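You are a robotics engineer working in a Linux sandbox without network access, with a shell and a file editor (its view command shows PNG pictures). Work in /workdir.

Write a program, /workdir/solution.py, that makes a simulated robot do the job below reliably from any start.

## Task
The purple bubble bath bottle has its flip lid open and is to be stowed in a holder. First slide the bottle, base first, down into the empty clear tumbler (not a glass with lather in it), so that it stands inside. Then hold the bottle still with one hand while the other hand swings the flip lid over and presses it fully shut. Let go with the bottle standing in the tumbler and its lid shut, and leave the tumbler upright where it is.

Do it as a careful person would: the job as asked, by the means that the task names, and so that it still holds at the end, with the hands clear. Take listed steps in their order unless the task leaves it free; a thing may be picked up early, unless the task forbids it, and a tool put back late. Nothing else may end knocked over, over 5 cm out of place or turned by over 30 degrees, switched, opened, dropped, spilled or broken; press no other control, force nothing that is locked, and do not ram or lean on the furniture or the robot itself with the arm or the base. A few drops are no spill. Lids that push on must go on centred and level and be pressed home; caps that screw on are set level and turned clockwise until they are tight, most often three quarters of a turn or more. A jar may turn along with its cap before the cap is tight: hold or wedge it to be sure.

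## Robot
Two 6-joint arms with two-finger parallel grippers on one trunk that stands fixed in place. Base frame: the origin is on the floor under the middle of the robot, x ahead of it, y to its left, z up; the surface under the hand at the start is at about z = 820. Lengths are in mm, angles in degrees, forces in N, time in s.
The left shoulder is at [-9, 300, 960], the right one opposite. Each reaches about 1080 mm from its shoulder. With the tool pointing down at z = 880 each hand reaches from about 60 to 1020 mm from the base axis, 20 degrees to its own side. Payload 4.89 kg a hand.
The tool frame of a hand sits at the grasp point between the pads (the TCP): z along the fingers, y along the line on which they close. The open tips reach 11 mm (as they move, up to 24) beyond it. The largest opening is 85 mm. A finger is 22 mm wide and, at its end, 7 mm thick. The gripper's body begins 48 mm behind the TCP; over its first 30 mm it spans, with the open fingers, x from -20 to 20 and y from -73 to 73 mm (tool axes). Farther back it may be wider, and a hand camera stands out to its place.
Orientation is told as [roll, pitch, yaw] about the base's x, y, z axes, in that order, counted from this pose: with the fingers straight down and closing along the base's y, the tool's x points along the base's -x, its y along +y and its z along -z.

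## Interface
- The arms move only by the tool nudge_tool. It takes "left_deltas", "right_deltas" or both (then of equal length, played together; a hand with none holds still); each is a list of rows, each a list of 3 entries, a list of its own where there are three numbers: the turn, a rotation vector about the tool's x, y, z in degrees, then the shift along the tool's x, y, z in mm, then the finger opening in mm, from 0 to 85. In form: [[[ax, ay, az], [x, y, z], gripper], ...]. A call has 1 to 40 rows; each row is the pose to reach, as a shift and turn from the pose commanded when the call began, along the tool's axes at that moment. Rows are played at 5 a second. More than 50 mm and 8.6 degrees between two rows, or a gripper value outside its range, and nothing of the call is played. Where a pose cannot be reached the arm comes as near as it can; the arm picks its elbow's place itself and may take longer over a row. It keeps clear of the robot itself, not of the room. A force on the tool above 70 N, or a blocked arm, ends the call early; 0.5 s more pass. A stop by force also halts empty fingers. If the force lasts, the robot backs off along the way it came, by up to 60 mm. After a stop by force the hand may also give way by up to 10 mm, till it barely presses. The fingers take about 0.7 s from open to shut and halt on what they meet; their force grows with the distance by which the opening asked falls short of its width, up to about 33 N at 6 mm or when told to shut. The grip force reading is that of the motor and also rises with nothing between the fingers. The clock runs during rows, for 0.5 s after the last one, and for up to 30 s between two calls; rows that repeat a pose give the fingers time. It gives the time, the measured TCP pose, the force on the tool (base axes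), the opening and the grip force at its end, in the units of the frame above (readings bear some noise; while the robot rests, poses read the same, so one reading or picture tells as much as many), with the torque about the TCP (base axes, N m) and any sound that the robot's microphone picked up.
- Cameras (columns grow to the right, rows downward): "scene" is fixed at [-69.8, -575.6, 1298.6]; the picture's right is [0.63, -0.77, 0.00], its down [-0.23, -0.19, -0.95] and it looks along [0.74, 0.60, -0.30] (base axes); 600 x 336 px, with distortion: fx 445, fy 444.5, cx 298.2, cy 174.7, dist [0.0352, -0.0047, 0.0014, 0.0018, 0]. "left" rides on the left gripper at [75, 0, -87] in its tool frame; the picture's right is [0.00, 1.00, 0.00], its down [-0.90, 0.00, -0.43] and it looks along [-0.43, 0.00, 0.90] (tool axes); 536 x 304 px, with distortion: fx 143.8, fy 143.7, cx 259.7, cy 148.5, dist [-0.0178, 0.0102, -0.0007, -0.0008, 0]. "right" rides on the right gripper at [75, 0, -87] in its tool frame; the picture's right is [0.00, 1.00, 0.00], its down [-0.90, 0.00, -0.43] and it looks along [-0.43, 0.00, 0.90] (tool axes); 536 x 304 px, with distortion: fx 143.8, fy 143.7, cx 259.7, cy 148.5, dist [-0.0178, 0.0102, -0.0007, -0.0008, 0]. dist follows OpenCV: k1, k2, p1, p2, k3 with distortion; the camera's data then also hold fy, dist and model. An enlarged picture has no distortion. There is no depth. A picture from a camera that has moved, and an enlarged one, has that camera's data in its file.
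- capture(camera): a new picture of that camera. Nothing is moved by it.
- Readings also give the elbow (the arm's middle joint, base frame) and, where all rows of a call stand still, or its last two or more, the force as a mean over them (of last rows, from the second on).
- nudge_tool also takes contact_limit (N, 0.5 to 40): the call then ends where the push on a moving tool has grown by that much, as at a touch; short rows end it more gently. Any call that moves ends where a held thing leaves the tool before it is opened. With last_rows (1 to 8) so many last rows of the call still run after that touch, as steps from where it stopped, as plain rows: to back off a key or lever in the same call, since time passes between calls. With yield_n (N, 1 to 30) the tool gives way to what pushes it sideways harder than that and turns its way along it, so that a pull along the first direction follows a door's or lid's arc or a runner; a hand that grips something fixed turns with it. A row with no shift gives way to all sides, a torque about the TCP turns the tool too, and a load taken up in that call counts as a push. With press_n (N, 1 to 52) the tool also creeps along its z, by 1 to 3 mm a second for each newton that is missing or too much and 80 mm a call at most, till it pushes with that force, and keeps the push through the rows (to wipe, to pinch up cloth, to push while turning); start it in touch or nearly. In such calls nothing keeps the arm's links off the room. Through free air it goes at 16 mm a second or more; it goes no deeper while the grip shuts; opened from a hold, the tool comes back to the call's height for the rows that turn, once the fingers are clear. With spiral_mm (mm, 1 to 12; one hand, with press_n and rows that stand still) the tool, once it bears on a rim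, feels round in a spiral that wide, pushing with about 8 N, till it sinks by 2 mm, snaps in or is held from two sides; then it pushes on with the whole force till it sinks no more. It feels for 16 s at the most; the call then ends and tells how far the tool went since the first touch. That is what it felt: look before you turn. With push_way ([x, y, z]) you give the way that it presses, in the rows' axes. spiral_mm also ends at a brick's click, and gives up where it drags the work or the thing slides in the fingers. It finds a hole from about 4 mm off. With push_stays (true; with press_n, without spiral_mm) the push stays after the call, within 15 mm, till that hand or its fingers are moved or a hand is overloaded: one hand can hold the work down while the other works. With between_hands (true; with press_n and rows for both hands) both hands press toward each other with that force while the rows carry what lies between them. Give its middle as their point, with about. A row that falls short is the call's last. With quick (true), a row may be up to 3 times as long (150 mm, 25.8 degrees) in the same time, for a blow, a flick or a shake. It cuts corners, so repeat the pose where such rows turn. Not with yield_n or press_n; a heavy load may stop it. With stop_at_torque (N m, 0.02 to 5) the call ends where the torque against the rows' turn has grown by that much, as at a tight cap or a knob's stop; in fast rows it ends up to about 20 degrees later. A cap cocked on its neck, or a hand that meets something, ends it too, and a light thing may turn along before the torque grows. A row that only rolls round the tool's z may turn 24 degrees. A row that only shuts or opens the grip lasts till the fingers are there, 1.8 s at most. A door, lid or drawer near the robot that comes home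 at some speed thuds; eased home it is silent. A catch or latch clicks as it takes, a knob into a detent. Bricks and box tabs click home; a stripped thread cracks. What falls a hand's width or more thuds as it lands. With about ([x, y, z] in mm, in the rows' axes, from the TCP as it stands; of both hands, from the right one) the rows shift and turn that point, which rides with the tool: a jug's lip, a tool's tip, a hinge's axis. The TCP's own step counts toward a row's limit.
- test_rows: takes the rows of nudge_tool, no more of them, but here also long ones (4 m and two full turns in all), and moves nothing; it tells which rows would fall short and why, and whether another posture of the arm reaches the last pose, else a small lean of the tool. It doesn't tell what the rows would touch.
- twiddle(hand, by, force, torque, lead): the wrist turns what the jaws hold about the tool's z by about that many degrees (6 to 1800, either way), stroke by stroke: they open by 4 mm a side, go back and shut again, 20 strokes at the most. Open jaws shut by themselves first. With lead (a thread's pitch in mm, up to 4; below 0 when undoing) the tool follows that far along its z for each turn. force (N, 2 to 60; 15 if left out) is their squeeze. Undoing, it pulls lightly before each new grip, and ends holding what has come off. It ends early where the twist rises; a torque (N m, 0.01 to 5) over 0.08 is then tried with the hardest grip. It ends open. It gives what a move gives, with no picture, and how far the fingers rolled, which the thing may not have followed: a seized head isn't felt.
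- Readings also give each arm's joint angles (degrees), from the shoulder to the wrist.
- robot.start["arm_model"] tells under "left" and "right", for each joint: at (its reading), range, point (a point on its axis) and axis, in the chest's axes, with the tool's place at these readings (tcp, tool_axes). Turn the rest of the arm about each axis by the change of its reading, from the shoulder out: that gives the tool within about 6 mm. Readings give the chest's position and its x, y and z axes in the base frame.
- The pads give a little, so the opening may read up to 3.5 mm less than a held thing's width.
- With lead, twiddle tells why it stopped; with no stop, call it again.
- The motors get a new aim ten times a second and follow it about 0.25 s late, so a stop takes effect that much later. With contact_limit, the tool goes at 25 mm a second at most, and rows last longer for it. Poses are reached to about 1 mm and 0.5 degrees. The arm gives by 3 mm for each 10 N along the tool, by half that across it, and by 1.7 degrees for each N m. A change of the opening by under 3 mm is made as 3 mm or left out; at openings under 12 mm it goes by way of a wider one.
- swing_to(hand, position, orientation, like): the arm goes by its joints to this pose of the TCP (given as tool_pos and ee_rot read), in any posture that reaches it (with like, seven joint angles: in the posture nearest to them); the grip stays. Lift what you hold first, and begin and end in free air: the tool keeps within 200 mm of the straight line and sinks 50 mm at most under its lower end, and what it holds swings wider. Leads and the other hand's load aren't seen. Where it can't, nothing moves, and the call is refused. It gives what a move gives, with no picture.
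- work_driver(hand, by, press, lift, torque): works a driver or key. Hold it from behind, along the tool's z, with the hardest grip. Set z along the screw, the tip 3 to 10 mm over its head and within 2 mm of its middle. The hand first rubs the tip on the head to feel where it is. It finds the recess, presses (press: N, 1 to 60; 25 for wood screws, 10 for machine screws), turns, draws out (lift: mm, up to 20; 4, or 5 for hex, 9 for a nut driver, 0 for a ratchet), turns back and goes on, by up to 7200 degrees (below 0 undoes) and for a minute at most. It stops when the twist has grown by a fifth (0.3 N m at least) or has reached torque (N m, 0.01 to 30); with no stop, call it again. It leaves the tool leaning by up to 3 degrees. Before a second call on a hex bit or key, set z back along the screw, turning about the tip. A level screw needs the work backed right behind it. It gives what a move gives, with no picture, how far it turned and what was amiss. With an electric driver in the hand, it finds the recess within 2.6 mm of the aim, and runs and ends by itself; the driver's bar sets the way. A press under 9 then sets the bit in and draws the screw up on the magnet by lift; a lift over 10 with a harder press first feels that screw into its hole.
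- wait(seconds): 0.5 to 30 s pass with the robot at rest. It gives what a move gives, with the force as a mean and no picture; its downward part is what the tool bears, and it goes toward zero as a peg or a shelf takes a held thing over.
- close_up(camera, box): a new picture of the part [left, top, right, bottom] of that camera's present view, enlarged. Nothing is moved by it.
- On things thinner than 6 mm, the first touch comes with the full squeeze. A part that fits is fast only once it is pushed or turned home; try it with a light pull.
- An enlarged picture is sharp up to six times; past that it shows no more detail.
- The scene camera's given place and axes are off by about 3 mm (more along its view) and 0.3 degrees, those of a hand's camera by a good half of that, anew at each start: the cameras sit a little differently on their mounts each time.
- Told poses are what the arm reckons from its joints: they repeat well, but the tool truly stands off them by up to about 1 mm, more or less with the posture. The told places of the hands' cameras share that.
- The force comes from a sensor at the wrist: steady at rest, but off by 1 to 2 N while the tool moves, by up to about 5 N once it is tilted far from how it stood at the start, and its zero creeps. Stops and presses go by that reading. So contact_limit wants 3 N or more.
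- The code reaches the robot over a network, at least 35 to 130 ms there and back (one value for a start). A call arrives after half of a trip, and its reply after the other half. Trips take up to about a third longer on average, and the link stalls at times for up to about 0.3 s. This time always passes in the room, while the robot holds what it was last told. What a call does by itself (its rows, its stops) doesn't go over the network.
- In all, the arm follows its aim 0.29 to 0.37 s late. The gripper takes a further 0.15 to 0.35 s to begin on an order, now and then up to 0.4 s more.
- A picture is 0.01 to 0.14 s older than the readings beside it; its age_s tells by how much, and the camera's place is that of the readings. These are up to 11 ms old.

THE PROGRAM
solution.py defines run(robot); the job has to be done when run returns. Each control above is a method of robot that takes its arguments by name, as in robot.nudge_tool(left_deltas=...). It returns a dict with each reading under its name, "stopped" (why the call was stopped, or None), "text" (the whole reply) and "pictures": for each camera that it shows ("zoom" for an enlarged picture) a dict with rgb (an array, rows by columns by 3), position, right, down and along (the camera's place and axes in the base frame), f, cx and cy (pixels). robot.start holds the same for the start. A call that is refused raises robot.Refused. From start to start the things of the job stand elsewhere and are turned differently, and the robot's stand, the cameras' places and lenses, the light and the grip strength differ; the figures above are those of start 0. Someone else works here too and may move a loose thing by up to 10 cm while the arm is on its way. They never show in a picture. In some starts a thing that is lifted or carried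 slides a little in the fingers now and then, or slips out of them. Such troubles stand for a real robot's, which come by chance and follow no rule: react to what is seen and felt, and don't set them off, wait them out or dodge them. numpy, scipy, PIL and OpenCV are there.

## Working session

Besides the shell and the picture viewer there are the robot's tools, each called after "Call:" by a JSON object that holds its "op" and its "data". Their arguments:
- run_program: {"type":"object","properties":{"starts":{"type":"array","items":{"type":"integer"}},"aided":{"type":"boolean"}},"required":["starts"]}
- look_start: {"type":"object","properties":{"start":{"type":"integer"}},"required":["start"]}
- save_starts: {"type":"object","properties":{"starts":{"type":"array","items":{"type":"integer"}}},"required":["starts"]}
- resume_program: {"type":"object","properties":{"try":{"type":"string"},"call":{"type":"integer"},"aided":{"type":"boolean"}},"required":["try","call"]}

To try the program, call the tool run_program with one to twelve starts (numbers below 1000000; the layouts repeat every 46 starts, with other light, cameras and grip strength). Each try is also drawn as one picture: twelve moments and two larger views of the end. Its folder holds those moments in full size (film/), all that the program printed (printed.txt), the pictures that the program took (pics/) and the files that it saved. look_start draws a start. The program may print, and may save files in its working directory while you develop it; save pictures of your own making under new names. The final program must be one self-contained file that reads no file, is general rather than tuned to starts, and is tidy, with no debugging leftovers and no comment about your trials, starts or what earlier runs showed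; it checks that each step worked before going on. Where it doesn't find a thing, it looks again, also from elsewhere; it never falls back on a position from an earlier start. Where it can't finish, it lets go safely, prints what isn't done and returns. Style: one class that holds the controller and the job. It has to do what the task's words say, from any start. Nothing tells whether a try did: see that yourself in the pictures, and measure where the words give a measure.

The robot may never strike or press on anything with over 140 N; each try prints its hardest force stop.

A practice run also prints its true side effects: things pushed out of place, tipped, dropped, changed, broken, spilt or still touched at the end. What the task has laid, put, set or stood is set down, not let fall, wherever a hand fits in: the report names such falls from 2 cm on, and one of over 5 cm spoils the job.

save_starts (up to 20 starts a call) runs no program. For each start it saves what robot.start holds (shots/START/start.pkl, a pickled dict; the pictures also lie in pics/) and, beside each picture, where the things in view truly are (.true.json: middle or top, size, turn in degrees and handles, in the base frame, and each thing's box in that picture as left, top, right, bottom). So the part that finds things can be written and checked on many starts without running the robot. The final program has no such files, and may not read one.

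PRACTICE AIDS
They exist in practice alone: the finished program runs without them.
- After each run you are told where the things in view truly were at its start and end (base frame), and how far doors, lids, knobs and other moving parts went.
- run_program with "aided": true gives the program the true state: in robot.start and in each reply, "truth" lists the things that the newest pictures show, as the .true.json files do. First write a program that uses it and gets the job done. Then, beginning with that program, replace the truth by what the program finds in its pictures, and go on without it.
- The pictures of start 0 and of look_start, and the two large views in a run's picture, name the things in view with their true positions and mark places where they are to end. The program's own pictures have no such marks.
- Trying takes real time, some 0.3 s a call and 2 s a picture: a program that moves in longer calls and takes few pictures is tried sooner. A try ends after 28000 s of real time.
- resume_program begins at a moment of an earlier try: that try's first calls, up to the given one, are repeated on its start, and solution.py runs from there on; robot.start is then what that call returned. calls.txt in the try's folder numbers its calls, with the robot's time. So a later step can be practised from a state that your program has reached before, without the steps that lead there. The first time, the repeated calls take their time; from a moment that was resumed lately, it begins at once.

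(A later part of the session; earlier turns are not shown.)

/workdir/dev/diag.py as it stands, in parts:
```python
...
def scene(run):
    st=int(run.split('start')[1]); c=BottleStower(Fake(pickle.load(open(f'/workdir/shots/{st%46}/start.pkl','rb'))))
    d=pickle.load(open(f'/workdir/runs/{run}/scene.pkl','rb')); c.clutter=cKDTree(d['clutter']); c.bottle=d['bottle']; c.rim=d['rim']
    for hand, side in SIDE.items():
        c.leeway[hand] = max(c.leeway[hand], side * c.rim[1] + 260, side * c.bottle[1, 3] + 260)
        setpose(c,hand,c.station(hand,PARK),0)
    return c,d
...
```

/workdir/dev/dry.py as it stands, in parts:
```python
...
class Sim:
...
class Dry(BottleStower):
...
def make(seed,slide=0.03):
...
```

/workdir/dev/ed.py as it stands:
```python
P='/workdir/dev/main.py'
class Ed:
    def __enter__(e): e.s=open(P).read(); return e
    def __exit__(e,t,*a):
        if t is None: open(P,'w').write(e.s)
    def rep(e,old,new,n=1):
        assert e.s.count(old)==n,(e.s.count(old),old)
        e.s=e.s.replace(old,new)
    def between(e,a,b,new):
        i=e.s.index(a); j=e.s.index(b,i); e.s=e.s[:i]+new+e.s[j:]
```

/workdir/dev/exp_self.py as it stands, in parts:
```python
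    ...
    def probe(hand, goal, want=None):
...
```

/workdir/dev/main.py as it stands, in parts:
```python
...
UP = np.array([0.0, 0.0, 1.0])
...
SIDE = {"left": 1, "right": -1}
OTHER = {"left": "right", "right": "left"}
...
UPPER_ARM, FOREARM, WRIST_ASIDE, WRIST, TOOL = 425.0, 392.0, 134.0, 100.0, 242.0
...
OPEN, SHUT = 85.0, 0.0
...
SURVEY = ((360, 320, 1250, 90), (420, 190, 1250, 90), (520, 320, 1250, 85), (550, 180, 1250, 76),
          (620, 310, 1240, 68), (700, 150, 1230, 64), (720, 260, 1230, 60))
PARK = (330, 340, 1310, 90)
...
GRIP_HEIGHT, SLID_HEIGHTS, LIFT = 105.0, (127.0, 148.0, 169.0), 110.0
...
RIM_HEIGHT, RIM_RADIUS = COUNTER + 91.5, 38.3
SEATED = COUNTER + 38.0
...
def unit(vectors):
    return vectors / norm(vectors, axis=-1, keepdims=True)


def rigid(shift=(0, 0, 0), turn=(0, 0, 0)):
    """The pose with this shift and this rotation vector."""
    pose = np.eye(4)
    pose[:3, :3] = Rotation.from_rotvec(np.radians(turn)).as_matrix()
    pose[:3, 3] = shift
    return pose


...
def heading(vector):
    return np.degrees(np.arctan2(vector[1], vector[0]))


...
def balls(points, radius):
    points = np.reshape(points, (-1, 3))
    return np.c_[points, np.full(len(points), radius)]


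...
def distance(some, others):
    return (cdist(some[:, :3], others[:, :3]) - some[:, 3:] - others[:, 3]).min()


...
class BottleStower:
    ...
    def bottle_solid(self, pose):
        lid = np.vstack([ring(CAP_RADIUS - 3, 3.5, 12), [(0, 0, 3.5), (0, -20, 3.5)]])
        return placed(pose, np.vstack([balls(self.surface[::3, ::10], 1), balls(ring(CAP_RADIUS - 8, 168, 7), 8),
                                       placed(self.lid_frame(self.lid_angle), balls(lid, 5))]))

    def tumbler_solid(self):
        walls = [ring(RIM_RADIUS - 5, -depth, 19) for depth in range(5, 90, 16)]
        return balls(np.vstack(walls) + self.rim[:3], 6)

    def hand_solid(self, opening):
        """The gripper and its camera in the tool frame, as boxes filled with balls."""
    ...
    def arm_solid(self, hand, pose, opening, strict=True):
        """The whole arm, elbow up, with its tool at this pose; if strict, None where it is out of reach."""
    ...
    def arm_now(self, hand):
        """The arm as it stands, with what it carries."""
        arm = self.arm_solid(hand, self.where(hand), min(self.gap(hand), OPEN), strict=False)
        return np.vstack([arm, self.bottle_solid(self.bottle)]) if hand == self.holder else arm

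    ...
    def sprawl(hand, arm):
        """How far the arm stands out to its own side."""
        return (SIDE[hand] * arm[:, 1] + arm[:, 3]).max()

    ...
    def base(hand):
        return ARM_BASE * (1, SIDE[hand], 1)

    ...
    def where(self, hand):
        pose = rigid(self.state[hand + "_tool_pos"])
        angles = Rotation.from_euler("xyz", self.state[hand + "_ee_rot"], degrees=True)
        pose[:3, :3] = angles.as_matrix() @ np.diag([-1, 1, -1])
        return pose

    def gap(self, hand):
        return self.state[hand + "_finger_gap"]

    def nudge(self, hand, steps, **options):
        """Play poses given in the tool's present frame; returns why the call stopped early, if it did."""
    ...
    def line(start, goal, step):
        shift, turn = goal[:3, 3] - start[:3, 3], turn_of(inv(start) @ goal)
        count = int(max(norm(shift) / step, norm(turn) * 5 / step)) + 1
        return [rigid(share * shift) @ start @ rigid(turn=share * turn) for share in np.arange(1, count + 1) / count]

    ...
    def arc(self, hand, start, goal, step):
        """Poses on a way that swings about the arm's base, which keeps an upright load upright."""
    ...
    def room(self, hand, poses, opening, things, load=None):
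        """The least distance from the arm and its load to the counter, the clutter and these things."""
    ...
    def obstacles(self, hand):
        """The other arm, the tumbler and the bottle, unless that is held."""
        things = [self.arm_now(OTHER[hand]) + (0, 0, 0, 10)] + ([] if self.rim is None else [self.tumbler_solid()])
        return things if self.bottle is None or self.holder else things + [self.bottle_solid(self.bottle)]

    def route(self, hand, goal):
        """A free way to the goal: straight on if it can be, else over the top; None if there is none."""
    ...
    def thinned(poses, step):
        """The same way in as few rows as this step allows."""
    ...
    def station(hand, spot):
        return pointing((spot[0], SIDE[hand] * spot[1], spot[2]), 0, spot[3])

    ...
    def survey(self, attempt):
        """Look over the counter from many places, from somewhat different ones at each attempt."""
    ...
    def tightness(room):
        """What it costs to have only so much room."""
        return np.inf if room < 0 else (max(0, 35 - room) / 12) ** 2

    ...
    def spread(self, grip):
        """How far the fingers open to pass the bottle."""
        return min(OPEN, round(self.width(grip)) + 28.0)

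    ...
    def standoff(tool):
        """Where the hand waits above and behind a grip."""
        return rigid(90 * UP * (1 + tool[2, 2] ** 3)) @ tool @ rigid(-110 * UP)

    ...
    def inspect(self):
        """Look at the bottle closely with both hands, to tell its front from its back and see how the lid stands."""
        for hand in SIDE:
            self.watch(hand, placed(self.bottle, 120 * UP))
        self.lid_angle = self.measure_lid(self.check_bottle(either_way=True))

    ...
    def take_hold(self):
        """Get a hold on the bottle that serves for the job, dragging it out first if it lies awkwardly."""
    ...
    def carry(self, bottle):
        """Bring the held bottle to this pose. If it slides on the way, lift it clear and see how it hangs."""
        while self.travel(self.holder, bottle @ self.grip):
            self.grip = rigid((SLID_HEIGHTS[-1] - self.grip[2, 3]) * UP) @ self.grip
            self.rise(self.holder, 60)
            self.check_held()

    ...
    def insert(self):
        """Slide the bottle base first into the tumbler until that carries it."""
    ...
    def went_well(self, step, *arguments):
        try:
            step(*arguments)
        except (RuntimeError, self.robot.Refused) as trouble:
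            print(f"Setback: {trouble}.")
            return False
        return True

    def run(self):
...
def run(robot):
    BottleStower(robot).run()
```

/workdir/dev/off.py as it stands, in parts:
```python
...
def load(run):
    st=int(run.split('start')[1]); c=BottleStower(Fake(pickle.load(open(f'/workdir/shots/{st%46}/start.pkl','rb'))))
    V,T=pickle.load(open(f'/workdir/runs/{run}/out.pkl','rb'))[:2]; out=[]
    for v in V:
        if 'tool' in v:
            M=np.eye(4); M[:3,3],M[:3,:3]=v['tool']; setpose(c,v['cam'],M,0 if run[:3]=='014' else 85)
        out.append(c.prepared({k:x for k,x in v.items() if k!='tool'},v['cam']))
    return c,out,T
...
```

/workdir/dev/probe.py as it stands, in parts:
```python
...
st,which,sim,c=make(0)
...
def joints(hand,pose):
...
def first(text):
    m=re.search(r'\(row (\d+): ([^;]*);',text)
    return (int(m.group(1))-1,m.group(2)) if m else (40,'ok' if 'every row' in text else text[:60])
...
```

```bash
cd /workdir && cat > /tmp/p3.py <<'EOF'
import sys; sys.path.insert(0,'/workdir/dev')
from probe import *
P+=pickle.load(open('/workdir/runs/032_start27/probe.pkl','rb'))
print(collections.Counter(first(p[3])[1] for p in P))
def seg(h,p):
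    a=c.arm_solid(h,p,0,False); n=len(c.hand_solid(0)); return dict(hand=a[:n],upper=a[n:n+7],fore=a[n+7:n+15],wrist=a[n+15:])
rows=[]
for hand,other,way,text in P:
    k,why=first(text)
    if 'body' in why:
        S=seg(hand,way[k]); s=np.array([1,SIDE[hand],1])
        rows.append((round(distance(S['hand'],S['upper'])),hand[0],joints(hand,way[k]),'elb',(S['upper'][-1,:3]*s).round().tolist(),'knee',(S['wrist'][1,:3]*s).round().tolist(),'tcp',(way[k][:3,3]*s).round().tolist(),'wu',round(distance(S['wrist'],S['upper']))))
for r in sorted(rows)[::2]: print(*r)
EOF
python /tmp/p3.py | tr -d "'" | sed 's/\.0//g' | head -70
```

```text
Counter({ok: 575, the arm would meet the other arm: 211, "the arm would meet the robots body": 23, joint 6 at its end (1 is at the shoulder): 19, joint 3 at its end (1 is at the shoulder): 2})
6 r [76, -41, 124, 39, 87, -80] elb [121, 117, 1281] knee [217, 494, 1327] tcp [203, 396, 1085] wu 211
13 r [52, -41, 154, 102, 59, -22] elb [-4, 118, 1282] knee [216, 402, 1124] tcp [347, 371, 900] wu 55
19 l [53, -46, 136, 63, 77, 63] elb [-16, 95, 1255] knee [219, 409, 1258] tcp [255, 363, 1003] wu 160
19 r [59, -51, 141, 62, 64, -142] elb [4, 68, 1228] knee [207, 404, 1224] tcp [287, 335, 985] wu 131
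21 r [58, -53, 145, 72, 64, -121] elb [-8, 61, 1214] knee [201, 392, 1202] tcp [302, 354, 963] wu 113
24 r [61, -52, 141, 54, 61, -139] elb [18, 63, 1224] knee [206, 407, 1227] tcp [290, 316, 996] wu 132
63 r [-34, -43, 137, 67, 118, 125] elb [-254, 470, 1273] knee [70, 251, 1240] tcp [126, 351, 1005] wu 152
153 r [64, -57, 137, 84, 28, -84] elb [24, 43, 1194] knee [194, 389, 1262] tcp [433, 392, 1155] wu 155
273 r [-81, 19, 126, 198, 141, -56] elb [-50, 259, 1361] knee [-14, 41, 1037] tcp [200, -109, 1023] wu 203
297 r [-86, -5, 131, 172, 107, 104] elb [-76, 443, 1384] knee [-52, 129, 1151] tcp [35, -101, 1062] wu 183
331 r [-81, -3, 123, 156, 137, 126] elb [-76, 420, 1385] knee [-24, 84, 1189] tcp [178, -65, 1115] wu 216
379 r [-84, 6, 108, 120, 135, 76] elb [-68, 361, 1383] knee [-31, 4, 1224] tcp [151, -97, 1065] wu 260
```

```bash
cd /workdir && cat > /tmp/p4.py <<'EOF'
import sys; sys.path.insert(0,'/workdir/dev')
from probe import *
P+=pickle.load(open('/workdir/runs/032_start27/probe.pkl','rb'))
def seg(h,p,op=0):
    a=c.arm_solid(h,p,op,False); n=len(c.hand_solid(op)); return dict(hand=a[:n],upper=a[n:n+7],fore=a[n+7:n+15],wrist=a[n+15:])
stop=collections.defaultdict(list); free=collections.defaultdict(list); own=[]
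for hand,other,way,text in P:
    k,why=first(text); B=seg(OTHER[hand],other)
    def dd(p):
        A=seg(hand,p); return {tuple(sorted((i,j))):min(distance(A[i],B[j]),distance(A[j],B[i])) for i in A for j in B}
    if 'other arm' in why:
        d=dd(way[k]); key=min(d,key=d.get); stop[key].append(round(d[key]))
        if d[key]>30: print(hand,k,key,round(d[key]),joints(hand,way[k]),joints(OTHER[hand],other))
    ok=way[:max(k-1,0):3]+([way[-1]] if k==40 else [])
    for p in ok:
        d=dd(p); key=min(d,key=d.get); free[key].append(round(d[key]))
    if ok: own.append(round(min(distance(seg(hand,p)['hand'],seg(hand,p)['upper']) for p in ok)))
for k in stop: print(k,len(stop[k]),'stop',np.percentile(stop[k],[0,25,50,75,90,100]).round(),'free',sorted(free[k])[:8])
print(sorted(own)[:20])
pose=lambda p,r: rigid(p)@rigid(turn=(Rotation.from_euler('xyz',r,degrees=True)*Rotation.from_matrix(np.diag([-1,1,-1]))).as_rotvec(degrees=True))
L=pose([343.9, 383.6, 967.4],[0.3, -46.2, -55.3]); R=pose([302.0, 327.1, 1129.1],[-6.7, -44.9, 93.7]); A,B=seg('left',L,66),seg('right',R)
print({(i,j):round(distance(A[i],B[j])) for i in A for j in B}, 'own',distance(A['hand'],A['upper']), distance(seg('left',L@rigid(-15*UP),85)['hand'],A['upper']))
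EOF
python /tmp/p4.py | tail -30
```

```text
right 37 ('upper', 'upper') 37 [-56, 48, 44, 132, 110, 109] [68, -52, 132, 82, 46, 86]
right 38 ('upper', 'wrist') 36 [-56, 16, 102, 179, 70, 78] [68, -52, 132, 82, 46, 86]
right 36 ('hand', 'upper') 47 [-51, -11, 104, 123, 72, -27] [68, -52, 132, 82, 46, 86]
right 29 ('hand', 'upper') 40 [-47, -17, 117, 131, 70, -25] [68, -52, 132, 82, 46, 86]
right 36 ('upper', 'wrist') 46 [-60, 16, 86, 140, 103, 102] [68, -52, 132, 82, 46, 86]
right 37 ('upper', 'wrist') 37 [-56, 15, 104, 147, 95, 9] [68, -52, 132, 82, 46, 86]
right 34 ('hand', 'upper') 38 [-61, -13, 115, 131, 107, -58] [68, -52, 132, 82, 46, 86]
right 37 ('upper', 'wrist') 43 [-59, 23, 85, 126, 93, -80] [68, -52, 132, 82, 46, 86]
right 36 ('upper', 'wrist') 35 [-56, 11, 100, 165, 91, 1] [68, -52, 132, 82, 46, 86]
right 30 ('upper', 'wrist') 53 [-61, 19, 81, 144, 102, 11] [68, -52, 132, 82, 46, 86]
right 37 ('upper', 'wrist') 44 [-57, 18, 91, 158, 84, -5] [68, -52, 132, 82, 46, 86]
right 34 ('hand', 'upper') 50 [-59, -3, 96, 113, 89, -86] [68, -52, 132, 82, 46, 86]
right 31 ('upper', 'wrist') 37 [-65, 5, 102, 139, 121, 35] [50, -34, 137, 146, 51, 34]
right 38 ('hand', 'upper') 34 [-67, -1, 86, 91, 95, -46] [50, -34, 137, 146, 51, 34]
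right 38 ('hand', 'upper') 32 [-61, -6, 89, 117, 76, -20] [50, -34, 137, 146, 51, 34]
right 33 ('upper', 'wrist') 42 [-64, 9, 110, 155, 120, -52] [50, -34, 137, 146, 51, 34]
right 36 ('upper', 'wrist') 36 [-68, 25, 64, 107, 112, -39] [50, -34, 137, 146, 51, 34]
right 35 ('hand', 'upper') 32 [-66, 16, 79, 104, 97, -52] [50, -34, 137, 146, 51, 34]
right 35 ('hand', 'upper') 55 [-63, -9, 93, 99, 101, 121] [50, -34, 137, 146, 51, 34]
right 37 ('upper', 'wrist') 32 [-68, -2, 109, 140, 108, -63] [50, -34, 137, 146, 51, 34]
right 31 ('upper', 'wrist') 34 [-66, 17, 82, 135, 111, 23] [50, -34, 137, 146, 51, 34]
('hand', 'wrist') 43 stop [-27. -18. -11.  -0.   7.  28.] free [-13, -5, -3, 1, 3, 4, 4, 7]
('upper', 'wrist') 85 stop [-30.  10.  24.  36.  43.  53.] free [-10, 6, 12, 15, 17, 20, 24, 25]
('hand', 'hand') 32 stop [-45. -31. -23. -11.  -7.  49.] free [-43, -42, -41, -38, -37, -35, -34, -33]
('wrist', 'wrist') 10 stop [-41. -32. -27. -24. -19.   2.] free [-1, 5, 14, 20, 30, 46, 48, 49]
('fore', 'hand') 1 stop [8. 8. 8. 8. 8. 8.] free [27, 29, 47, 66, 472, 505]
('hand', 'upper') 39 stop [-25.  13.  22.  36.  45.  55.] free [-9, 9, 11, 15, 17, 20, 20, 21]
('upper', 'upper') 1 stop [37. 37. 37. 37. 37. 37.] free [92, 136, 156, 160, 169, 180, 187, 190]
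[22, 25, 27, 33, 33, 34, 35, 38, 39, 43, 47, 47, 49, 49, 50, 52, 54, 55, 57, 58]
{('hand', 'hand'): 71, ('hand', 'upper'): 651, ('hand', 'fore'): 365, ('hand', 'wrist'): 285, ('upper', 'hand'): 68, ('upper', 'upper'): 195, ('upper', 'fore'): 156, ('upper', 'wrist'): 42, ('fore', 'hand'): 166, ('fore', 'upper'): 260, ('fore', 'fore'): 299, ('fore', 'wrist'): 185, ('wrist', 'hand'): 88, ('wrist', 'upper'): 591, ('wrist', 'fore'): 350, ('wrist', 'wrist'): 216} own 23.210061206303124 23.95229682905061
```

```bash
cd /workdir && cat > /tmp/p5.py <<'EOF'
import sys; sys.path.insert(0,'/workdir/dev')
from probe import *
P+=pickle.load(open('/workdir/runs/032_start27/probe.pkl','rb'))
rows=[]
for hand,other,way,text in P:
    k,why=first(text)
    if 'other arm' in why:
        B=c.arm_solid(OTHER[hand],other,0,False); A=c.arm_solid(hand,way[k],0,False); up=B[-19:-12]
        if distance(A,up)<=distance(A,B)+1e-6 and distance(A,up)>20:
            D=cdist(A[:,:3],up[:,:3])-A[:,3:]-62; i,j=np.unravel_index(D.argmin(),D.shape)
            ax=unit(up[-1,:3]-up[0,:3]); inw=unit(up[0,:3]-c.base(OTHER[hand])); v=A[i,:3]-up[0,:3]
            rows.append((round(v@ax),round(v@inw),round(v@np.cross(ax,inw)),int(A[i,3]),round(D.min())))
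print(sorted(rows))
EOF
python /tmp/p5.py; grep -v "\[\] \[\] " /tmp/dry_a.txt | grep -v "\[\] \[('the bottle has slid too far in the f', 1)\] " | cut -c1-220;  wc -l /tmp/dry_a.txt; grep -o "([-0-9]*, '[a-z]* [a-z_/]*')" /tmp/dry_a.txt | awk -F'[(,]' '$2<8' | sort | uniq -c | sort -k2 | head -30
```

```text
[(2, 95, -43, 20, 22), (130, 49, 76, 6, 23), (236, 106, 33, 20, 32), (240, 75, 60, 14, 24), (260, 103, -47, 14, 39), (335, 98, 50, 20, 29), (337, 141, 32, 52, 31), (340, 102, 66, 17, 43), (346, 122, 88, 52, 36), (346, 134, 82, 52, 43), (350, 123, 62, 52, 24), (352, 156, -3, 52, 42), (354, 155, 39, 52, 46), (361, 150, 49, 52, 43), (363, 155, -46, 52, 48), (365, 112, 103, 52, 39), (366, 105, 20, 12, 34), (368, 124, 52, 52, 22), (368, 145, 15, 52, 33), (368, 149, -5, 52, 36), (373, 144, 62, 52, 44), (374, 93, 126, 52, 44), (376, 86, 64, 14, 34), (376, 133, 31, 52, 25), (377, 124, 39, 20, 50), (378, 149, -12, 52, 37), (387, 112, 115, 52, 50), (387, 139, 39, 52, 34), (391, 115, 117, 52, 53), (396, 126, 25, 14, 55), (397, 123, 35, 14, 55), (398, 85, 130, 52, 44), (403, 105, 72, 20, 47), (404, 119, 13, 20, 40), (404, 124, 98, 52, 46), (404, 140, 52, 52, 37), (405, 106, 105, 52, 36), (406, 137, -16, 52, 25), (408, 145, 39, 52, 37), (414, 112, 23, 20, 33), (416, 116, -17, 14, 41), (418, 132, 67, 52, 35), (418, 146, 30, 52, 35), (420, 30, 145, 52, 34), (421, 99, 114, 52, 37), (423, 24, 95, 14, 22), (424, 138, 68, 52, 40), (425, 138, 29, 52, 27), (425, 144, 15, 52, 31), (426, 137, -30, 52, 26), (429, 97, 60, 20, 32), (430, 119, -17, 14, 44), (430, 138, 51, 52, 33), (431, 134, 71, 52, 38), (431, 141, 8, 52, 27), (433, 133, 68, 52, 36), (435, 30, 138, 52, 28), (440, 133, -13, 52, 21), (441, 137, -34, 52, 28), (447, 140, 30, 52, 31), (448, 143, -10, 52, 32), (451, 132, 2, 52, 21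), (458, 116, 68, 52, 24), (476, 124, 35, 38, 38), (493, 114, 56, 52, 30), (511, 96, 75, 52, 35), (526, 118, -42, 62, 37)]
OK   19 st 20 mv 1 B [829 -14] 112 T [ 477 -245] rows 532 (25, 'clutter slide/close_on') ['IK slide/back_out'] [] 34s
FAIL 39 st 33 mv 1 B [537 653] 86 T [347 377] rows 2122 (72, 'clutter travel/watch') [] [('the right hand has no place to look ', 8)] 58s
OK   57 st 2 mv 2 B [764 -57] 142 T [ 516 -192] rows 538 (47, 'clutter back_out/let_go') ['IK slide/back_out'] [] 17s
FAIL 61 st 14 mv 1 B [ 684 -183] 69 T [ 405 -256] rows 1823 (23, 'arms slide/back_out') [] [('the right hand has no place to look ', 8)] 14s
OK   110 st 20 mv 2 B [823 -17] 86 T [ 482 -195] rows 517 (2, 'clutter close_on/take_hold') ['IK slide/back_out'] [] 27s
OK   158 st 14 mv 2 B [ 734 -103] -92 T [ 420 -313] rows 797 (45, 'clutter slide/close_on') [] [('the right hand has no place to look ', 1)] 12s
FAIL 169 st 30 mv 1 B [412 517] 72 T [393 238] rows 2626 (-5, 'arms slide/rise') [] [('the left arm has no free way.', 7), ('the bottle has slid too far in the f', 1)] 112s
179 /tmp/dry_a.txt
      1 (-1, 'clutter slide/close_on')
      1 (-12, 'clutter slide/close_on')
      1 (-2, 'clutter slide/close_on')
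      1 (-3, 'clutter slide/close_on')
      1 (-36, 'arms close_on/take_hold')
      2 (-4, 'clutter slide/rise')
      1 (-5, 'arms slide/rise')
      1 (-5, 'clutter slide/close_on')
      2 (-5, 'clutter slide/rise')
      3 (-6, 'clutter slide/rise')
      1 (-7, 'arms slide/back_out')
      3 (-7, 'clutter slide/rise')
      1 (0, 'clutter slide/close_on')
      3 (0, 'clutter slide/rise')
      1 (1, 'clutter close_on/take_hold')
      2 (1, 'clutter slide/rise')
      1 (2, 'arms close_on/take_hold')
      1 (2, 'clutter close_on/take_hold')
      1 (2, 'clutter travel/carry')
      1 (4, 'clutter slide/close_on')
      1 (5, 'clutter close_on/take_hold')
      2 (5, 'clutter slide/close_on')
      1 (6, 'clutter close_on/take_hold')
      2 (7, 'clutter slide/close_on')
      1 (7, 'clutter travel/carry')
```

```bash
cd /workdir && grep "'arms" /tmp/dry_a.txt | awk -F'[(,]' '$2<15' | cut -c1-200; grep "'clutter" /tmp/dry_a.txt | awk -F'[(,]' '$2<1' | cut -c1-140; pkill -f dry.py
```

```text
OK   11 st 4 mv 0 B [ 687 -160] 53 T [ 387 -423] rows 442 (-7, 'arms slide/back_out') [] [] 6s
OK   13 st 30 mv 2 B [419 447] 28 T [368 246] rows 749 (9, 'arms travel/close_on') [] [('the bottle has slid too far in the f', 1)] 76s
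OK   114 st 5 mv 2 B [370 469] -141 T [367 212] rows 496 (2, 'arms close_on/take_hold') [] [] 8s
OK   116 st 8 mv 0 B [433 408] 32 T [427 398] rows 336 (11, 'arms slide/swing_lid') [] [] 2s
OK   153 st 23 mv 2 B [841 229] 138 T [786 -45] rows 841 (12, 'arms slide/rise') [] [('the bottle has slid too far in the f', 1)] 87s
FAIL 169 st 30 mv 1 B [412 517] 72 T [393 238] rows 2626 (-5, 'arms slide/rise') [] [('the left arm has no free way.', 7), ('the bottle has slid too far in the f', 1)] 112s
OK   180 st 8 mv 1 B [367 478] -51 T [427 398] rows 557 (-36, 'arms close_on/take_hold') [] [] 24s
OK   21 st 10 mv 2 B [902  62] -74 T [825  -9] rows 478 (-4, 'clutter slide/rise') [] [] 3s
OK   27 st 0 mv 2 B [580 -42] -103 T [ 539 -225] rows 491 (-7, 'clutter slide/rise') [] [] 6s
OK   54 st 10 mv 0 B [902  62] 74 T [839 -53] rows 511 (-5, 'clutter slide/rise') [] [] 35s
OK   69 st 1 mv 1 B [859 158] 3 T [555 -99] rows 538 (-12, 'clutter slide/close_on') [] [] 1s
OK   92 st 15 mv 1 B [900  92] -131 T [585   9] rows 459 (-1, 'clutter slide/close_on') [] [] 11s
OK   101 st 10 mv 2 B [902  62] 159 T [848 -87] rows 445 (-6, 'clutter slide/rise') [] [] 9s
OK   108 st 0 mv 2 B [580 -42] 14 T [ 594 -198] rows 437 (-7, 'clutter slide/rise') [] [] 2s
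OK   122 st 29 mv 2 B [709 -48] -43 T [421 -24] rows 438 (0, 'clutter slide/rise') [] [] 8s
OK   123 st 0 mv 2 B [580 -42] -177 T [ 441 -220] rows 413 (-6, 'clutter slide/rise') [] [] 2s
OK   125 st 15 mv 2 B [900  92] 36 T [567   8] rows 515 (0, 'clutter slide/close_on') [] [] 20s
OK   126 st 10 mv 0 B [902  62] -102 T [839 -53] rows 469 (-6, 'clutter slide/rise') [] [] 27s
OK   132 st 29 mv 0 B [709 -48] 57 T [514 -55] rows 491 (0, 'clutter slide/rise') [] [] 36s
OK   136 st 33 mv 0 B [541 617] -59 T [347 377] rows 546 (-5, 'clutter slide/close_on') [] [] 7s
OK   142 st 0 mv 0 B [580 -42] 172 T [ 505 -208] rows 487 (-4, 'clutter slide/rise') [] [] 10s
OK   144 st 10 mv 2 B [902  62] -20 T [847 -59] rows 796 (-5, 'clutter slide/rise') [] [('the bottle has slid too far in the f', 1)] 18s
OK   146 st 29 mv 2 B [709 -48] -101 T [ 528 -125] rows 504 (0, 'clutter slide/rise') [] [] 7s
OK   149 st 10 mv 0 B [902  62] -155 T [839 -53] rows 469 (-7, 'clutter slide/rise') [] [] 6s
OK   161 st 33 mv 1 B [518 622] 166 T [347 377] rows 666 (-2, 'clutter slide/close_on') [] [] 25s
OK   179 st 33 mv 2 B [541 617] -60 T [337 343] rows 662 (-3, 'clutter slide/close_on') [] [] 8s
```

```bash
cd /workdir && sed -n 107,113p runs/028_start73/calls.txt; cat > /tmp/r73b.py <<'EOF'
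import sys; sys.path.insert(0,'/workdir/dev')
from dry import *
for f in ('scene.pkl','scene100.pkl'):
    d=pickle.load(open('/workdir/runs/028_start73/'+f,'rb')); d.pop('views'); C=d['clutter']; m=norm(C[:,:2]-(430,638),axis=1)<50
    print(f,m.sum(),C[m].min(0) if m.any() else '',C[m].max(0) if m.any() else '')
start=pickle.load(open('/workdir/shots/27/start.pkl','rb'))
fits=pickle.load(open('/workdir/runs/028_start73/fits.pkl','rb')); d['bottle']=[f for f in fits if f['call']==106][0]['bottle']
sim=Sim(start,d,np.random.default_rng(0),0); c=Dry(sim); sim.c=c; c.first_place=np.array([529,556.])
can=balls([(430,638,z) for z in range(844,951,10)],24)
pl=c.play
def play(h,poses,**o):
    if c.clutter is not None:
        ds=[round(distance(c.arm_solid(h,p,min(85,c.gap(h)),False),can)) for p in poses]
        print(h,sys._getframe(2).f_code.co_name,len(poses),min(ds),poses[int(np.argmin(ds))][:3,3].round(),poses[-1][:3,3].round())
    return pl(h,poses,**o)
c.play=play
c.survey(0); c.inspect(); c.take_hold()
EOF
python /tmp/r73b.py | head -16
```

```text
107 248.4 s nudge_tool
108 253.9 s nudge_tool
109 256.9 s nudge_tool
110 261.0 s nudge_tool
111 263.6 s nudge_tool
112 268.9 s nudge_tool
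113 271.9 s nudge_tool
scene.pkl 1244 [400. 608. 824.] [464. 672. 992.]
scene100.pkl 42 [424. 616. 824.] [440. 616. 928.]
left watch 16 39 [ 474.  605. 1007.] [ 474.  605. 1007.]
right watch 32 245 [ 617.  425. 1007.] [ 617.  425. 1007.]
right close_on 5 251 [ 617.  425. 1032.] [ 617.  425. 1130.]
right park 32 314 [ 623.  396. 1133.] [ 330. -340. 1310.]
left close_on 16 20 [533. 625. 963.] [592. 561. 956.]
right watch 32 303 [ 588.  341. 1045.] [ 588.  341. 1045.]
left close_on 2 100 [591. 561. 931.] [591. 561. 931.]
left close_on 6 72 [588. 564. 846.] [588. 564. 846.]
right take_hold 4 310 [ 588.  341. 1067.] [ 588.  341. 1130.]
right park 25 359 [ 592.  316. 1133.] [ 330. -340. 1310.]
left <module> 30 74 [586. 553. 848.] [539. 304. 848.]
left back_out 7 182 [539. 304. 861.] [542. 307. 942.]
left close_on 8 115 [466. 431. 977.] [466. 431. 977.]
right watch 24 390 [ 401.  205. 1009.] [ 401.  205. 1009.]
```

```bash
cd /workdir
cat > /tmp/e1.py <<'EOF'
import sys; sys.path.insert(0,'/workdir/dev')
from ed import Ed
with Ed() as e:
    e.rep('''PARK = (330, 340, 1310, 90)
''','''PARKING = ((330, 340, 1310, 90), (560, 380, 1300, 90), (260, 470, 1310, 90), (640, 430, 1340, 60))
''')
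    e.rep('''                          balls(np.linspace(base, elbow, 7) + WRIST_ASIDE * inward, 62),
                          balls(np.linspace(elbow, knee - WRIST_ASIDE * inward, 8), 50),
''','''                          balls(np.linspace(base, elbow, 7) + WRIST_ASIDE * inward, 62),
                          balls(np.linspace(elbow, knee - WRIST_ASIDE * inward, 8), 50),
                          balls([elbow + 180 * inward, elbow + WRIST_ASIDE / 2 * inward], 62),
''')
    e.rep('''        """The least distance from the arm and its load to the counter, the clutter and these things."""
        least = np.inf
''','''        """The least distance from the arm and its load to itself, the counter, the clutter and these things."""
        least, split = np.inf, len(self.hand_solid(opening))
''')
    e.rep('''                return -np.inf
            if load is not None:
''','''                return -np.inf
            least = min(least, 4 * (distance(arm[:split], arm[split:split + 15]) - 28))
            if load is not None:
''')
    e.between('    def route(self, hand, goal):','    def rise(self, hand, height):','''    def route(self, hand, goal):
        """A free way to the goal, over the top unless it is a short one; None if there is none."""
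        start, carrying = self.where(hand), hand == self.holder
        load = self.bottle_solid(inv(self.grip)) if carrying else None
        things = self.obstacles(hand)
        opening, step = min(self.gap(hand), OPEN), 22 if carrying else 34
        first, last = [self.room(hand, [pose], opening, things, load) for pose in (start, goal)]
        if last < -10:
            return None
        stops = [[start, *(rigid(max(0, level - pose[2, 3]) * UP) @ pose for pose in (start, goal)), goal]
                 for level in (1080, 1140, 1200, 1270)]
        if not carrying:
            stops += [way[:2] + [self.station(hand, SURVEY[0])] + way[2:] for way in stops]
        stops.insert(0 if len(self.line(start, goal, 30)) < 6 else len(stops), [start, goal])
        best, widest = None, -np.inf
        for way in stops:
            legs = [(a, b) for a, b in zip(way, way[1:]) if not np.allclose(a, b)]
            poses = [pose for a, b in legs for pose in self.arc(hand, a, b, step)] or [goal]
            rooms = np.array([self.room(hand, [pose], opening, things, load) for pose in poses])
            gained = 3 * np.arange(len(poses)) - 3
            wanted = np.minimum(35, np.minimum(max(first, -60) + gained, last + gained[::-1]))
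            spare = (rooms - wanted)[-max(1, len(poses) - 1):]
            if spare.min() >= 0:
                return poses
            if spare.min() > widest and ((spare >= 0) | (rooms[-len(spare):] > min(first - 3, last - 3, 8))).all():
                best, widest = poses, spare.min()
        return best

    def travel(self, hand, goal):
        poses = self.route(hand, goal)
        if poses is None:
            raise RuntimeError(f"the {hand} arm has no free way")
        return self.play(hand, self.thinned(poses, 30 if hand == self.holder else 45))

''')
    e.between('    def park(self, hand):','    # ------------------------------------------------------------------ pictures','''    def arms_at(self, hand, poses):
        return [self.arm_solid(hand, pose, OPEN, strict=False) for pose in poses]

    def park(self, hand, coming=()):
        """Take a hand straight up from among the things, then to wait clear of the other's coming poses."""
        pose, busy = self.where(hand), self.arms_at(OTHER[hand], [self.where(OTHER[hand]), *coming])
        if pose[2, 3] < 1100:
            rise = self.line(pose, rigid((1130 - pose[2, 3]) * UP) @ pose, 25)
            if self.room(hand, rise, min(self.gap(hand), OPEN), self.obstacles(hand)) > 15:
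                self.play(hand, rise)
        goal = max((self.station(hand, spot) for spot in PARKING),
                   key=lambda station: min(35, self.room(hand, [station], SHUT, busy)))
        if norm(pose[:3, 3] - goal[:3, 3]) > 20:
            self.travel(hand, goal)

''')
    e.rep('''        return self.play(hand, self.line(self.where(hand), goal, step), **options)
''','''        """Go straight to the goal; the other hand makes way first if it is idle and too near."""
        other, poses = OTHER[hand], self.line(self.where(hand), goal, step)
        if other != self.holder and distance(np.vstack(self.arms_at(hand, poses)), self.arm_now(other)) < 15:
            self.park(other, poses)
        return self.play(hand, poses, **options)
''')
    e.rep('''            self.opening[hand] = opening
            self.nudge(hand, [np.eye(4)] * 5)
''','''            self.opening[hand] = opening
            stopped = self.nudge(hand, [np.eye(4)] * 5)
            if stopped and "force" in stopped:
                raise RuntimeError(f"the {hand} fingers were stopped: {stopped}")
''')
    e.rep('''        busy = np.vstack([self.arm_solid(OTHER[hand], pose, OPEN, strict=False) for pose in poses])
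''','''        busy = np.vstack(self.arms_at(OTHER[hand], poses))
''')
    e.rep('''        raise RuntimeError(f"the {hand} hand has no place to look from")
''','''        self.park(hand, coming)
''')
    e.rep('''        self.park(OTHER[hand])
        self.travel(hand, self.standoff(tool))
''','''        self.park(OTHER[hand], [self.standoff(tool), tool])
        self.travel(hand, self.standoff(tool))
''')
    e.rep('''            self.park(OTHER[hand])
            tool = self.where(hand)
            self.play(hand, [rigid(1.5 * UP) @ motion @ tool for motion in way])
''','''            poses = [rigid(1.5 * UP) @ motion @ self.where(hand) for motion in way]
            self.park(OTHER[hand], poses)
            self.play(hand, poses)
''')
    e.rep('''        """Bring the held bottle to this pose. If it slides on the way, lift it clear and see how it hangs."""
''','''        """Bring the held bottle to this pose. If it slides on the way, lift it clear and see how it hangs."""
        self.park(OTHER[self.holder], [bottle @ self.grip])
''')
    e.rep('''        self.park(OTHER[hand])
        self.carry(rigid((RIM_HEIGHT + 55 - SEATED) * UP) @ target)
''','''        self.carry(rigid((RIM_HEIGHT + 55 - SEATED) * UP) @ target)
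''')
    e.rep('''            self.park(OTHER[hand])
            height = LIFT
''','''            height = LIFT
''')
    e.rep('''        points = points[votes >= 3]
        points = points[norm(points[:, :2] - self.rim[:2], axis=1) > np.where(points[:, 2] > RIM_HEIGHT + 25, 50, 60)]
        points = points[cKDTree(self.bottle_solid(self.bottle)[:, :2]).query(points[:, :2])[0] > 14]
        cells, counts = np.unique(np.rint(points / 8), axis=0, return_counts=True)
        tops = cells[counts >= 4] * 8
''','''        cells, counts = np.unique(np.rint(points[votes >= 3] / 8), axis=0, return_counts=True)
        tops = np.vstack([cells[counts >= 4] * 8] + ([] if self.clutter is None else [self.clutter.data]))
        tops = tops[norm(tops[:, :2] - self.rim[:2], axis=1) > np.where(tops[:, 2] > RIM_HEIGHT + 25, 50, 60)]
        tops = tops[cKDTree(self.bottle_solid(self.bottle)[:, :2]).query(tops[:, :2])[0] > 14]
''')
    e.rep('''        """Everything else that stands on the counter, as columns under the points that three views agree on."""
''','''        """Add to the map of all else on the counter: columns under the points that three views agree on."""
''')
EOF
python /tmp/e1.py && sed -i 's/c.station(hand,PARK)/c.station(hand,PARKING[0])/' dev/diag.py && (timeout 570 python dev/dry.py l 39 61 180 114 11 > /tmp/a.txt & timeout 570 python dev/dry.py l 169 13 19 57 110 3; wait; cat /tmp/a.txt)
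```

```text
FAIL 169 st 30 mv 1 B [412 517] 72 T [393 238] rows 241 (-5, 'arms slide/rise') [] [('the left arm has no free way.', 24)] 21s
OK   13 st 30 mv 2 B [419 447] 28 T [368 246] rows 733 (9, 'arms travel/close_on') [] [('the bottle has slid too far in the f', 1)] 17s
OK   19 st 20 mv 1 B [835 -13] 112 T [ 482 -242] rows 539 (25, 'clutter slide/close_on') ['IK slide/back_out'] [] 24s
OK   57 st 2 mv 2 B [764 -57] 142 T [ 516 -192] rows 534 (47, 'clutter back_out/let_go') [] [] 15s
OK   110 st 20 mv 2 B [830 -16] 86 T [ 488 -192] rows 481 (1, 'clutter slide/close_on') [] [] 57s
OK   3 st 27 mv 0 B [529 556] 34 T [480 150] rows 611 (27, 'arms slide/swing_lid') [] [] 21s
OK   39 st 33 mv 1 B [537 653] 86 T [347 377] rows 897 (0, 'clutter slide/close_on') [] [('the bottle has slid too far in the f', 1)] 4s
OK   61 st 14 mv 1 B [ 684 -183] 69 T [ 405 -256] rows 474 (23, 'arms slide/back_out') [] [] 9s
FAIL 180 st 8 mv 1 B [367 478] -51 T [427 398] rows 1635 (59, 'arms travel/watch') [] [('the right arm has no free way.', 8)] 171s
OK   114 st 5 mv 2 B [370 469] -141 T [367 212] rows 463 (2, 'arms close_on/take_hold') [] [] 7s
OK   11 st 4 mv 0 B [ 687 -160] 53 T [ 387 -423] rows 440 (28, 'arms slide/rise') [] [] 27s
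```

```bash
cd /workdir && cat > dev/trace.py <<'EOF'
import sys; sys.path.insert(0,'/workdir/dev')
from dry import *
import main; main.ATTEMPTS=int(sys.argv[2]) if len(sys.argv)>2 else 2
st,which,sim,c=make(int(sys.argv[1]))
def parts(h,p,op):
    a=c.arm_solid(h,p,op,False); n=len(c.hand_solid(op)); return dict(hand=a[:n],upper=a[n:n+7],fore=a[n+7:n+15],elbow=a[n+15:n+17],wrist=a[n+17:])
def desc(h,p):
    op=min(85,c.gap(h)); A=parts(h,p,op); B=parts(OTHER[h],c.where(OTHER[h]),min(85,c.gap(OTHER[h])))
    d={(i,j):distance(A[i],B[j]) for i in A for j in B}; k=min(d,key=d.get); a=np.vstack(list(A.values()))
    return f"{p[:3,3].round().astype(int)} b{heading(p[:3,2]):.0f} d{np.degrees(np.arcsin(-p[2,2])):.0f} {'' if c.arm_solid(h,p,op) is not None else 'IK!'} arms {d[k]:.0f}{k[0]}-{k[1]} own {distance(A['hand'],np.vstack([A['upper'],A['fore']])):.0f} clut {(c.clutter.query(a[:,:3])[0]-a[:,3]).min():.0f} lee {c.leeway[h]-c.sprawl(h,a)+10:.0f}"
pl,rt,pg=c.play,c.route,c.plan_grip
def play(h,poses,**o):
    if c.clutter is not None and 'survey' not in [sys._getframe(k).f_code.co_name for k in (2,3)]: print(' ',h,sys._getframe(2).f_code.co_name,len(poses),desc(h,poses[-1]))
    return pl(h,poses,**o)
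def route(h,g):
    r=rt(h,g)
    if r is None: print('NO ROUTE',h,sys._getframe(2).f_code.co_name,'from',desc(h,c.where(h)),'to',desc(h,g))
    return r
def plan():
    r=pg(); print('PLAN',r[0],round(heading(r[1][:3,2])),round(np.degrees(np.arcsin(-r[1][2,2]))),'allow',c.allowance,'drag' if r[2] else ''); return r
c.play,c.route,c.plan_grip=play,route,plan
c.run()
EOF
python dev/trace.py 169 1 & python dev/trace.py 180 1 > /tmp/a.txt; wait; cat /tmp/a.txt; python dev/trace.py 114 1 | head -8
```

```text
  left watch 10 [ 317  542 1104] b-15 d42  arms 307fore-upper own 102 clut 199 lee 148
  right watch 27 [ 493  339 1107] b114 d29  arms 70wrist-elbow own 109 clut 206 lee 199
PLAN right 0 35 allow 0 
  left park 10 [ 330  340 1310] b26 d90  arms 193hand-hand own 84 clut 433 lee 287
  right close_on 8 [ 383  428 1064] b72 d35  arms 72wrist-hand own 90 clut 269 lee 165
  left watch 9 [ 364  545 1113] b-30 d56  arms 36upper-wrist own 100 clut 202 lee 124
  right close_on 6 [389 447 977] b72 d35  arms 45wrist-upper own 90 clut 218 lee 164
  right close_on 6 [411 513 928] b72 d35  arms 46wrist-upper own 90 clut 150 lee 162
  right rise 8 [ 411  513 1038] b72 d35  arms 30hand-hand own 90 clut 189 lee 162
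NO ROUTE left park from [ 364  545 1113] b-30 d56  arms 30hand-hand own 100 clut 202 lee 124 to [ 330  340 1310] b0 d90  arms 59hand-wrist own 84 clut 433 lee 287
Setback: the left arm has no free way.
NO ROUTE left park from [ 364  545 1113] b-30 d56  arms 30hand-hand own 100 clut 202 lee 124 to [ 330  340 1310] b0 d90  arms 59hand-wrist own 84 clut 433 lee 287
Setback: the left arm has no free way.
NO ROUTE left park from [ 364  545 1113] b-30 d56  arms 30hand-hand own 100 clut 202 lee 124 to [ 330  340 1310] b0 d90  arms 59hand-wrist own 84 clut 433 lee 287
Setback: the left arm has no free way.
Not done: the bottle is not known to stand in the tumbler.
Not done: the lid is not known to be pressed shut.
  left watch 16 [ 286  533 1104] b-34 d42  arms 312fore-elbow own 88 clut 189 lee 61
  right watch 24 [ 404  285 1107] b101 d29  arms 59hand-elbow own 106 clut 194 lee 196
PLAN right 90 22 allow 0 
  left park 16 [ 330  340 1310] b-150 dnan  arms 148hand-hand own 84 clut 418 lee 247
NO ROUTE right close_on from [ 404  285 1107] b101 d29  arms 148hand-hand own 106 clut 194 lee 196 to [ 284  410 1053] b39 d22  arms -36wrist-upper own 63 clut 248 lee 129
Setback: the right arm has no free way.
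  right park 24 [ 330 -340 1310] b-4 d90  arms 288elbow-elbow own 84 clut 355 lee 75
Not done: the bottle is not known to stand in the tumbler.
Not done: the lid is not known to be pressed shut.
  left watch 9 [ 325  502 1123] b-36 d56  arms 245fore-elbow own 99 clut 245 lee 106
  right watch 26 [ 360  337 1078] b86 d29  arms 47wrist-elbow own 99 clut 316 lee 179
PLAN right 180 35 allow 0 
  left park 8 [ 330  340 1310] b77 d90  arms 125hand-hand own 84 clut 431 lee 239
  right close_on 11 [ 297  410 1064] b39 d35  arms 2wrist-upper own 69 clut 309 lee 133
  left watch 16 [ 240  290 1325] b54 d56  arms 84hand-wrist own 62 clut 506 lee 142
  right close_on 6 [313 423 977] b39 d35  arms 77wrist-upper own 70 clut 264 lee 135
  right close_on 6 [367 467 928] b39 d35  arms 99wrist-upper own 71 clut 203 lee 142/workdir/dev/trace.py:10: RuntimeWarning: invalid value encountered in arcsin
  return f"{p[:3,3].round().astype(int)} b{heading(p[:3,2]):.0f} d{np.degrees(np.arcsin(-p[2,2])):.0f} {'' if c.arm_solid(h,p,op) is not None else 'IK!'} arms {d[k]:.0f}{k[0]}-{k[1]} own {distance(A['hand'],np.vstack([A['upper'],A['fore']])):.0f} clut {(c.clutter.query(a[:,:3])[0]-a[:,3]).min():.0f} lee {c.leeway[h]-c.sprawl(h,a)+10:.0f}"
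/workdir/dev/trace.py:10: RuntimeWarning: invalid value encountered in arcsin
  return f"{p[:3,3].round().astype(int)} b{heading(p[:3,2]):.0f} d{np.degrees(np.arcsin(-p[2,2])):.0f} {'' if c.arm_solid(h,p,op) is not None else 'IK!'} arms {d[k]:.0f}{k[0]}-{k[1]} own {distance(A['hand'],np.vstack([A['upper'],A['fore']])):.0f} clut {(c.clutter.query(a[:,:3])[0]-a[:,3]).min():.0f} lee {c.leeway[h]-c.sprawl(h,a)+10:.0f}"
```

```bash
cd /workdir && cat > /tmp/e2.py <<'EOF'
import sys; sys.path.insert(0,'/workdir/dev')
from ed import Ed
with Ed() as e:
    e.rep('''PARKING = ((330, 340, 1310, 90), (560, 380, 1300, 90), (260, 470, 1310, 90), (640, 430, 1340, 60))
''','''PARK = (330, 340, 1310, 90)
''')
    e.between('    def park(self, hand, coming=()):','    # ------------------------------------------------------------------ pictures','''    def park(self, hand):
        """Take a hand straight up from among the things, then to its waiting place."""
        pose, goal = self.where(hand), self.station(hand, PARK)
        if pose[2, 3] < 1100:
            rise = self.line(pose, rigid((1130 - pose[2, 3]) * UP) @ pose, 25)
            if self.room(hand, rise, min(self.gap(hand), OPEN), self.obstacles(hand)) > 15:
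                self.play(hand, rise)
        if norm(pose[:3, 3] - goal[:3, 3]) > 20:
            self.travel(hand, goal)

''')
    e.rep('''    def arms_at(self, hand, poses):
        return [self.arm_solid(hand, pose, OPEN, strict=False) for pose in poses]

''','')
    e.rep('''    @staticmethod
    def sprawl(hand, arm):''','''    def swept(self, hand, poses):
        """All that the arm takes up at these poses."""
        return np.vstack([self.arm_solid(hand, pose, OPEN, strict=False) for pose in poses])

    @staticmethod
    def sprawl(hand, arm):''')
    e.rep('''distance(np.vstack(self.arms_at(hand, poses)), self.arm_now(other)) < 15:
            self.park(other, poses)''','''distance(self.swept(hand, poses), self.arm_now(other)) < 15:
            self.park(other)''')
    e.rep('''        busy = np.vstack(self.arms_at(OTHER[hand], poses))
''','''        busy = self.swept(OTHER[hand], poses)
''')
    e.rep('''            if self.route(hand, pose):
                self.travel(hand, pose)
                return
        self.park(hand, coming)
''','''            if self.route(hand, pose, [busy + (0, 0, 0, 10)]) and self.route(hand, pose):
                self.travel(hand, pose)
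                return
        self.park(hand)
''')
    e.rep('''    def route(self, hand, goal):''','''    def route(self, hand, goal, shunned=()):''')
    e.rep('''        things = self.obstacles(hand)
        opening, step''','''        things = [*self.obstacles(hand), *shunned]
        opening, step''')
    e.rep('''self.park(OTHER[hand], [self.standoff(tool), tool])''','''self.park(OTHER[hand])''')
    e.rep('''            poses = [rigid(1.5 * UP) @ motion @ self.where(hand) for motion in way]
            self.park(OTHER[hand], poses)
            self.play(hand, poses)
''','''            self.park(OTHER[hand])
            self.play(hand, [rigid(1.5 * UP) @ motion @ self.where(hand) for motion in way])
''')
    e.rep('''        self.park(OTHER[self.holder], [bottle @ self.grip])
''','''        self.went_well(self.park, OTHER[self.holder])
''')
    e.rep('''        self.clutter = None
        self.allowance = 0
''','''        self.waiting = {hand: self.swept(hand, [self.station(hand, PARK)]) + (0, 0, 0, 10) for hand in SIDE}
        self.clutter = None
        self.allowance = 0
''')
    e.rep('''            costs = {hand: self.tightness(self.room(hand, poses, opening, things)) for hand in SIDE}
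''','''            costs = {hand: self.tightness(self.room(hand, poses, opening, things + [self.waiting[OTHER[hand]]]))
                     for hand in SIDE}
''')
    e.rep('''            room = self.room(hand, poses, self.spread(grip), [])
''','''            room = self.room(hand, poses, self.spread(grip), [self.waiting[OTHER[hand]]])
''')
    e.rep('''                room = self.room(hand, poses, self.spread(grip), [self.tumbler_solid()])
                best''','''                room = self.room(hand, poses, self.spread(grip), [self.tumbler_solid(), self.waiting[OTHER[hand]]])
                best''')
    e.rep('''        for hand in sorted(SIDE, key=lambda hand: -self.where(hand)[2, 3]):
            self.park(hand)
''','''        blocked = [hand for hand in sorted(SIDE, key=lambda hand: -self.where(hand)[2, 3])
                   if not self.went_well(self.park, hand)]
        for hand in blocked:
            self.park(hand)
''')
EOF
python /tmp/e2.py && sed -i 's/PARKING\[0\]/PARK/' dev/diag.py && sed -i 's/np.arcsin(-p\[2,2\])/np.arcsin(np.clip(-p[2,2],-1,1))/' dev/trace.py && (timeout 570 python dev/dry.py l 39 180 114 > /tmp/a.txt & timeout 570 python dev/dry.py l 169 13 136 161; wait; cat /tmp/a.txt)
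```

```text
OK   169 st 30 mv 1 B [412 517] 72 T [393 238] rows 417 (-5, 'arms slide/rise') [] [('the left arm has no free way.', 1)] 7s
OK   13 st 30 mv 2 B [419 447] 28 T [368 246] rows 672 (17, 'arms slide/rise') [] [('the bottle has slid too far in the f', 1)] 29s
OK   136 st 33 mv 0 B [541 617] -59 T [347 377] rows 609 (-5, 'clutter slide/close_on') [] [] 7s
FAIL 161 st 33 mv 1 B [517 622] 166 T [347 377] rows 3303 (-2, 'clutter slide/close_on') [] [('the left arm has no free way.', 7), ('the bottle has slid too far in the f', 1)] 129s
OK   39 st 33 mv 1 B [537 653] 86 T [347 377] rows 897 (0, 'clutter slide/close_on') [] [('the bottle has slid too far in the f', 1)] 4s
OK   180 st 8 mv 1 B [367 478] -51 T [427 398] rows 595 (27, 'arms slide/swing_lid') [] [] 17s
OK   114 st 5 mv 2 B [370 469] -141 T [367 212] rows 458 (27, 'arms slide/swing_lid') [] [] 43s
```

```bash
cd /workdir && python dev/trace.py 169 1 | head -12 & python dev/trace.py 161 2 > /tmp/a.txt; wait; grep -v "right" /tmp/a.txt | cut -c1-250
```

```text
Traceback (most recent call last):
  File "/workdir/dev/trace.py", line 22, in <module>
    c.run()
    ~~~~~^^
  File "/workdir/dev/main.py", line 1297, in run
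    done = self.went_well(self.attempt, number)
  File "/workdir/dev/main.py", line 1289, in went_well
    step(*arguments)
    ~~~~^^^^^^^^^^^^
  File "/workdir/dev/main.py", line 1272, in attempt
    self.inspect()
    ~~~~~~~~~~~~^^
  File "/workdir/dev/main.py", line 1023, in inspect
    self.watch(hand, placed(self.bottle, 120 * UP))
    ~~~~~~~~~~^^^^^^^^^^^^^^^^^^^^^^^^^^^^^^^^^^^^^
  File "/workdir/dev/main.py", line 803, in watch
    if self.route(hand, pose, [busy + (0, 0, 0, 10)]) and self.route(hand, pose):
       ~~~~~~~~~~^^^^^^^^^^^^^^^^^^^^^^^^^^^^^^^^^^^^
TypeError: route() takes 2 positional arguments but 3 were given
Traceback (most recent call last):
  File "/workdir/dev/trace.py", line 22, in <module>
    c.run()
    ~~~~~^^
  File "/workdir/dev/main.py", line 1297, in run
    done = self.went_well(self.attempt, number)
  File "/workdir/dev/main.py", line 1289, in went_well
    step(*arguments)
    ~~~~^^^^^^^^^^^^
  File "/workdir/dev/main.py", line 1272, in attempt
    self.inspect()
    ~~~~~~~~~~~~^^
  File "/workdir/dev/main.py", line 1023, in inspect
    self.watch(hand, placed(self.bottle, 120 * UP))
    ~~~~~~~~~~^^^^^^^^^^^^^^^^^^^^^^^^^^^^^^^^^^^^^
  File "/workdir/dev/main.py", line 803, in watch
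    if self.route(hand, pose, [busy + (0, 0, 0, 10)]) and self.route(hand, pose):
       ~~~~~~~~~~^^^^^^^^^^^^^^^^^^^^^^^^^^^^^^^^^^^^
TypeError: route() takes 2 positional arguments but 3 were given
```

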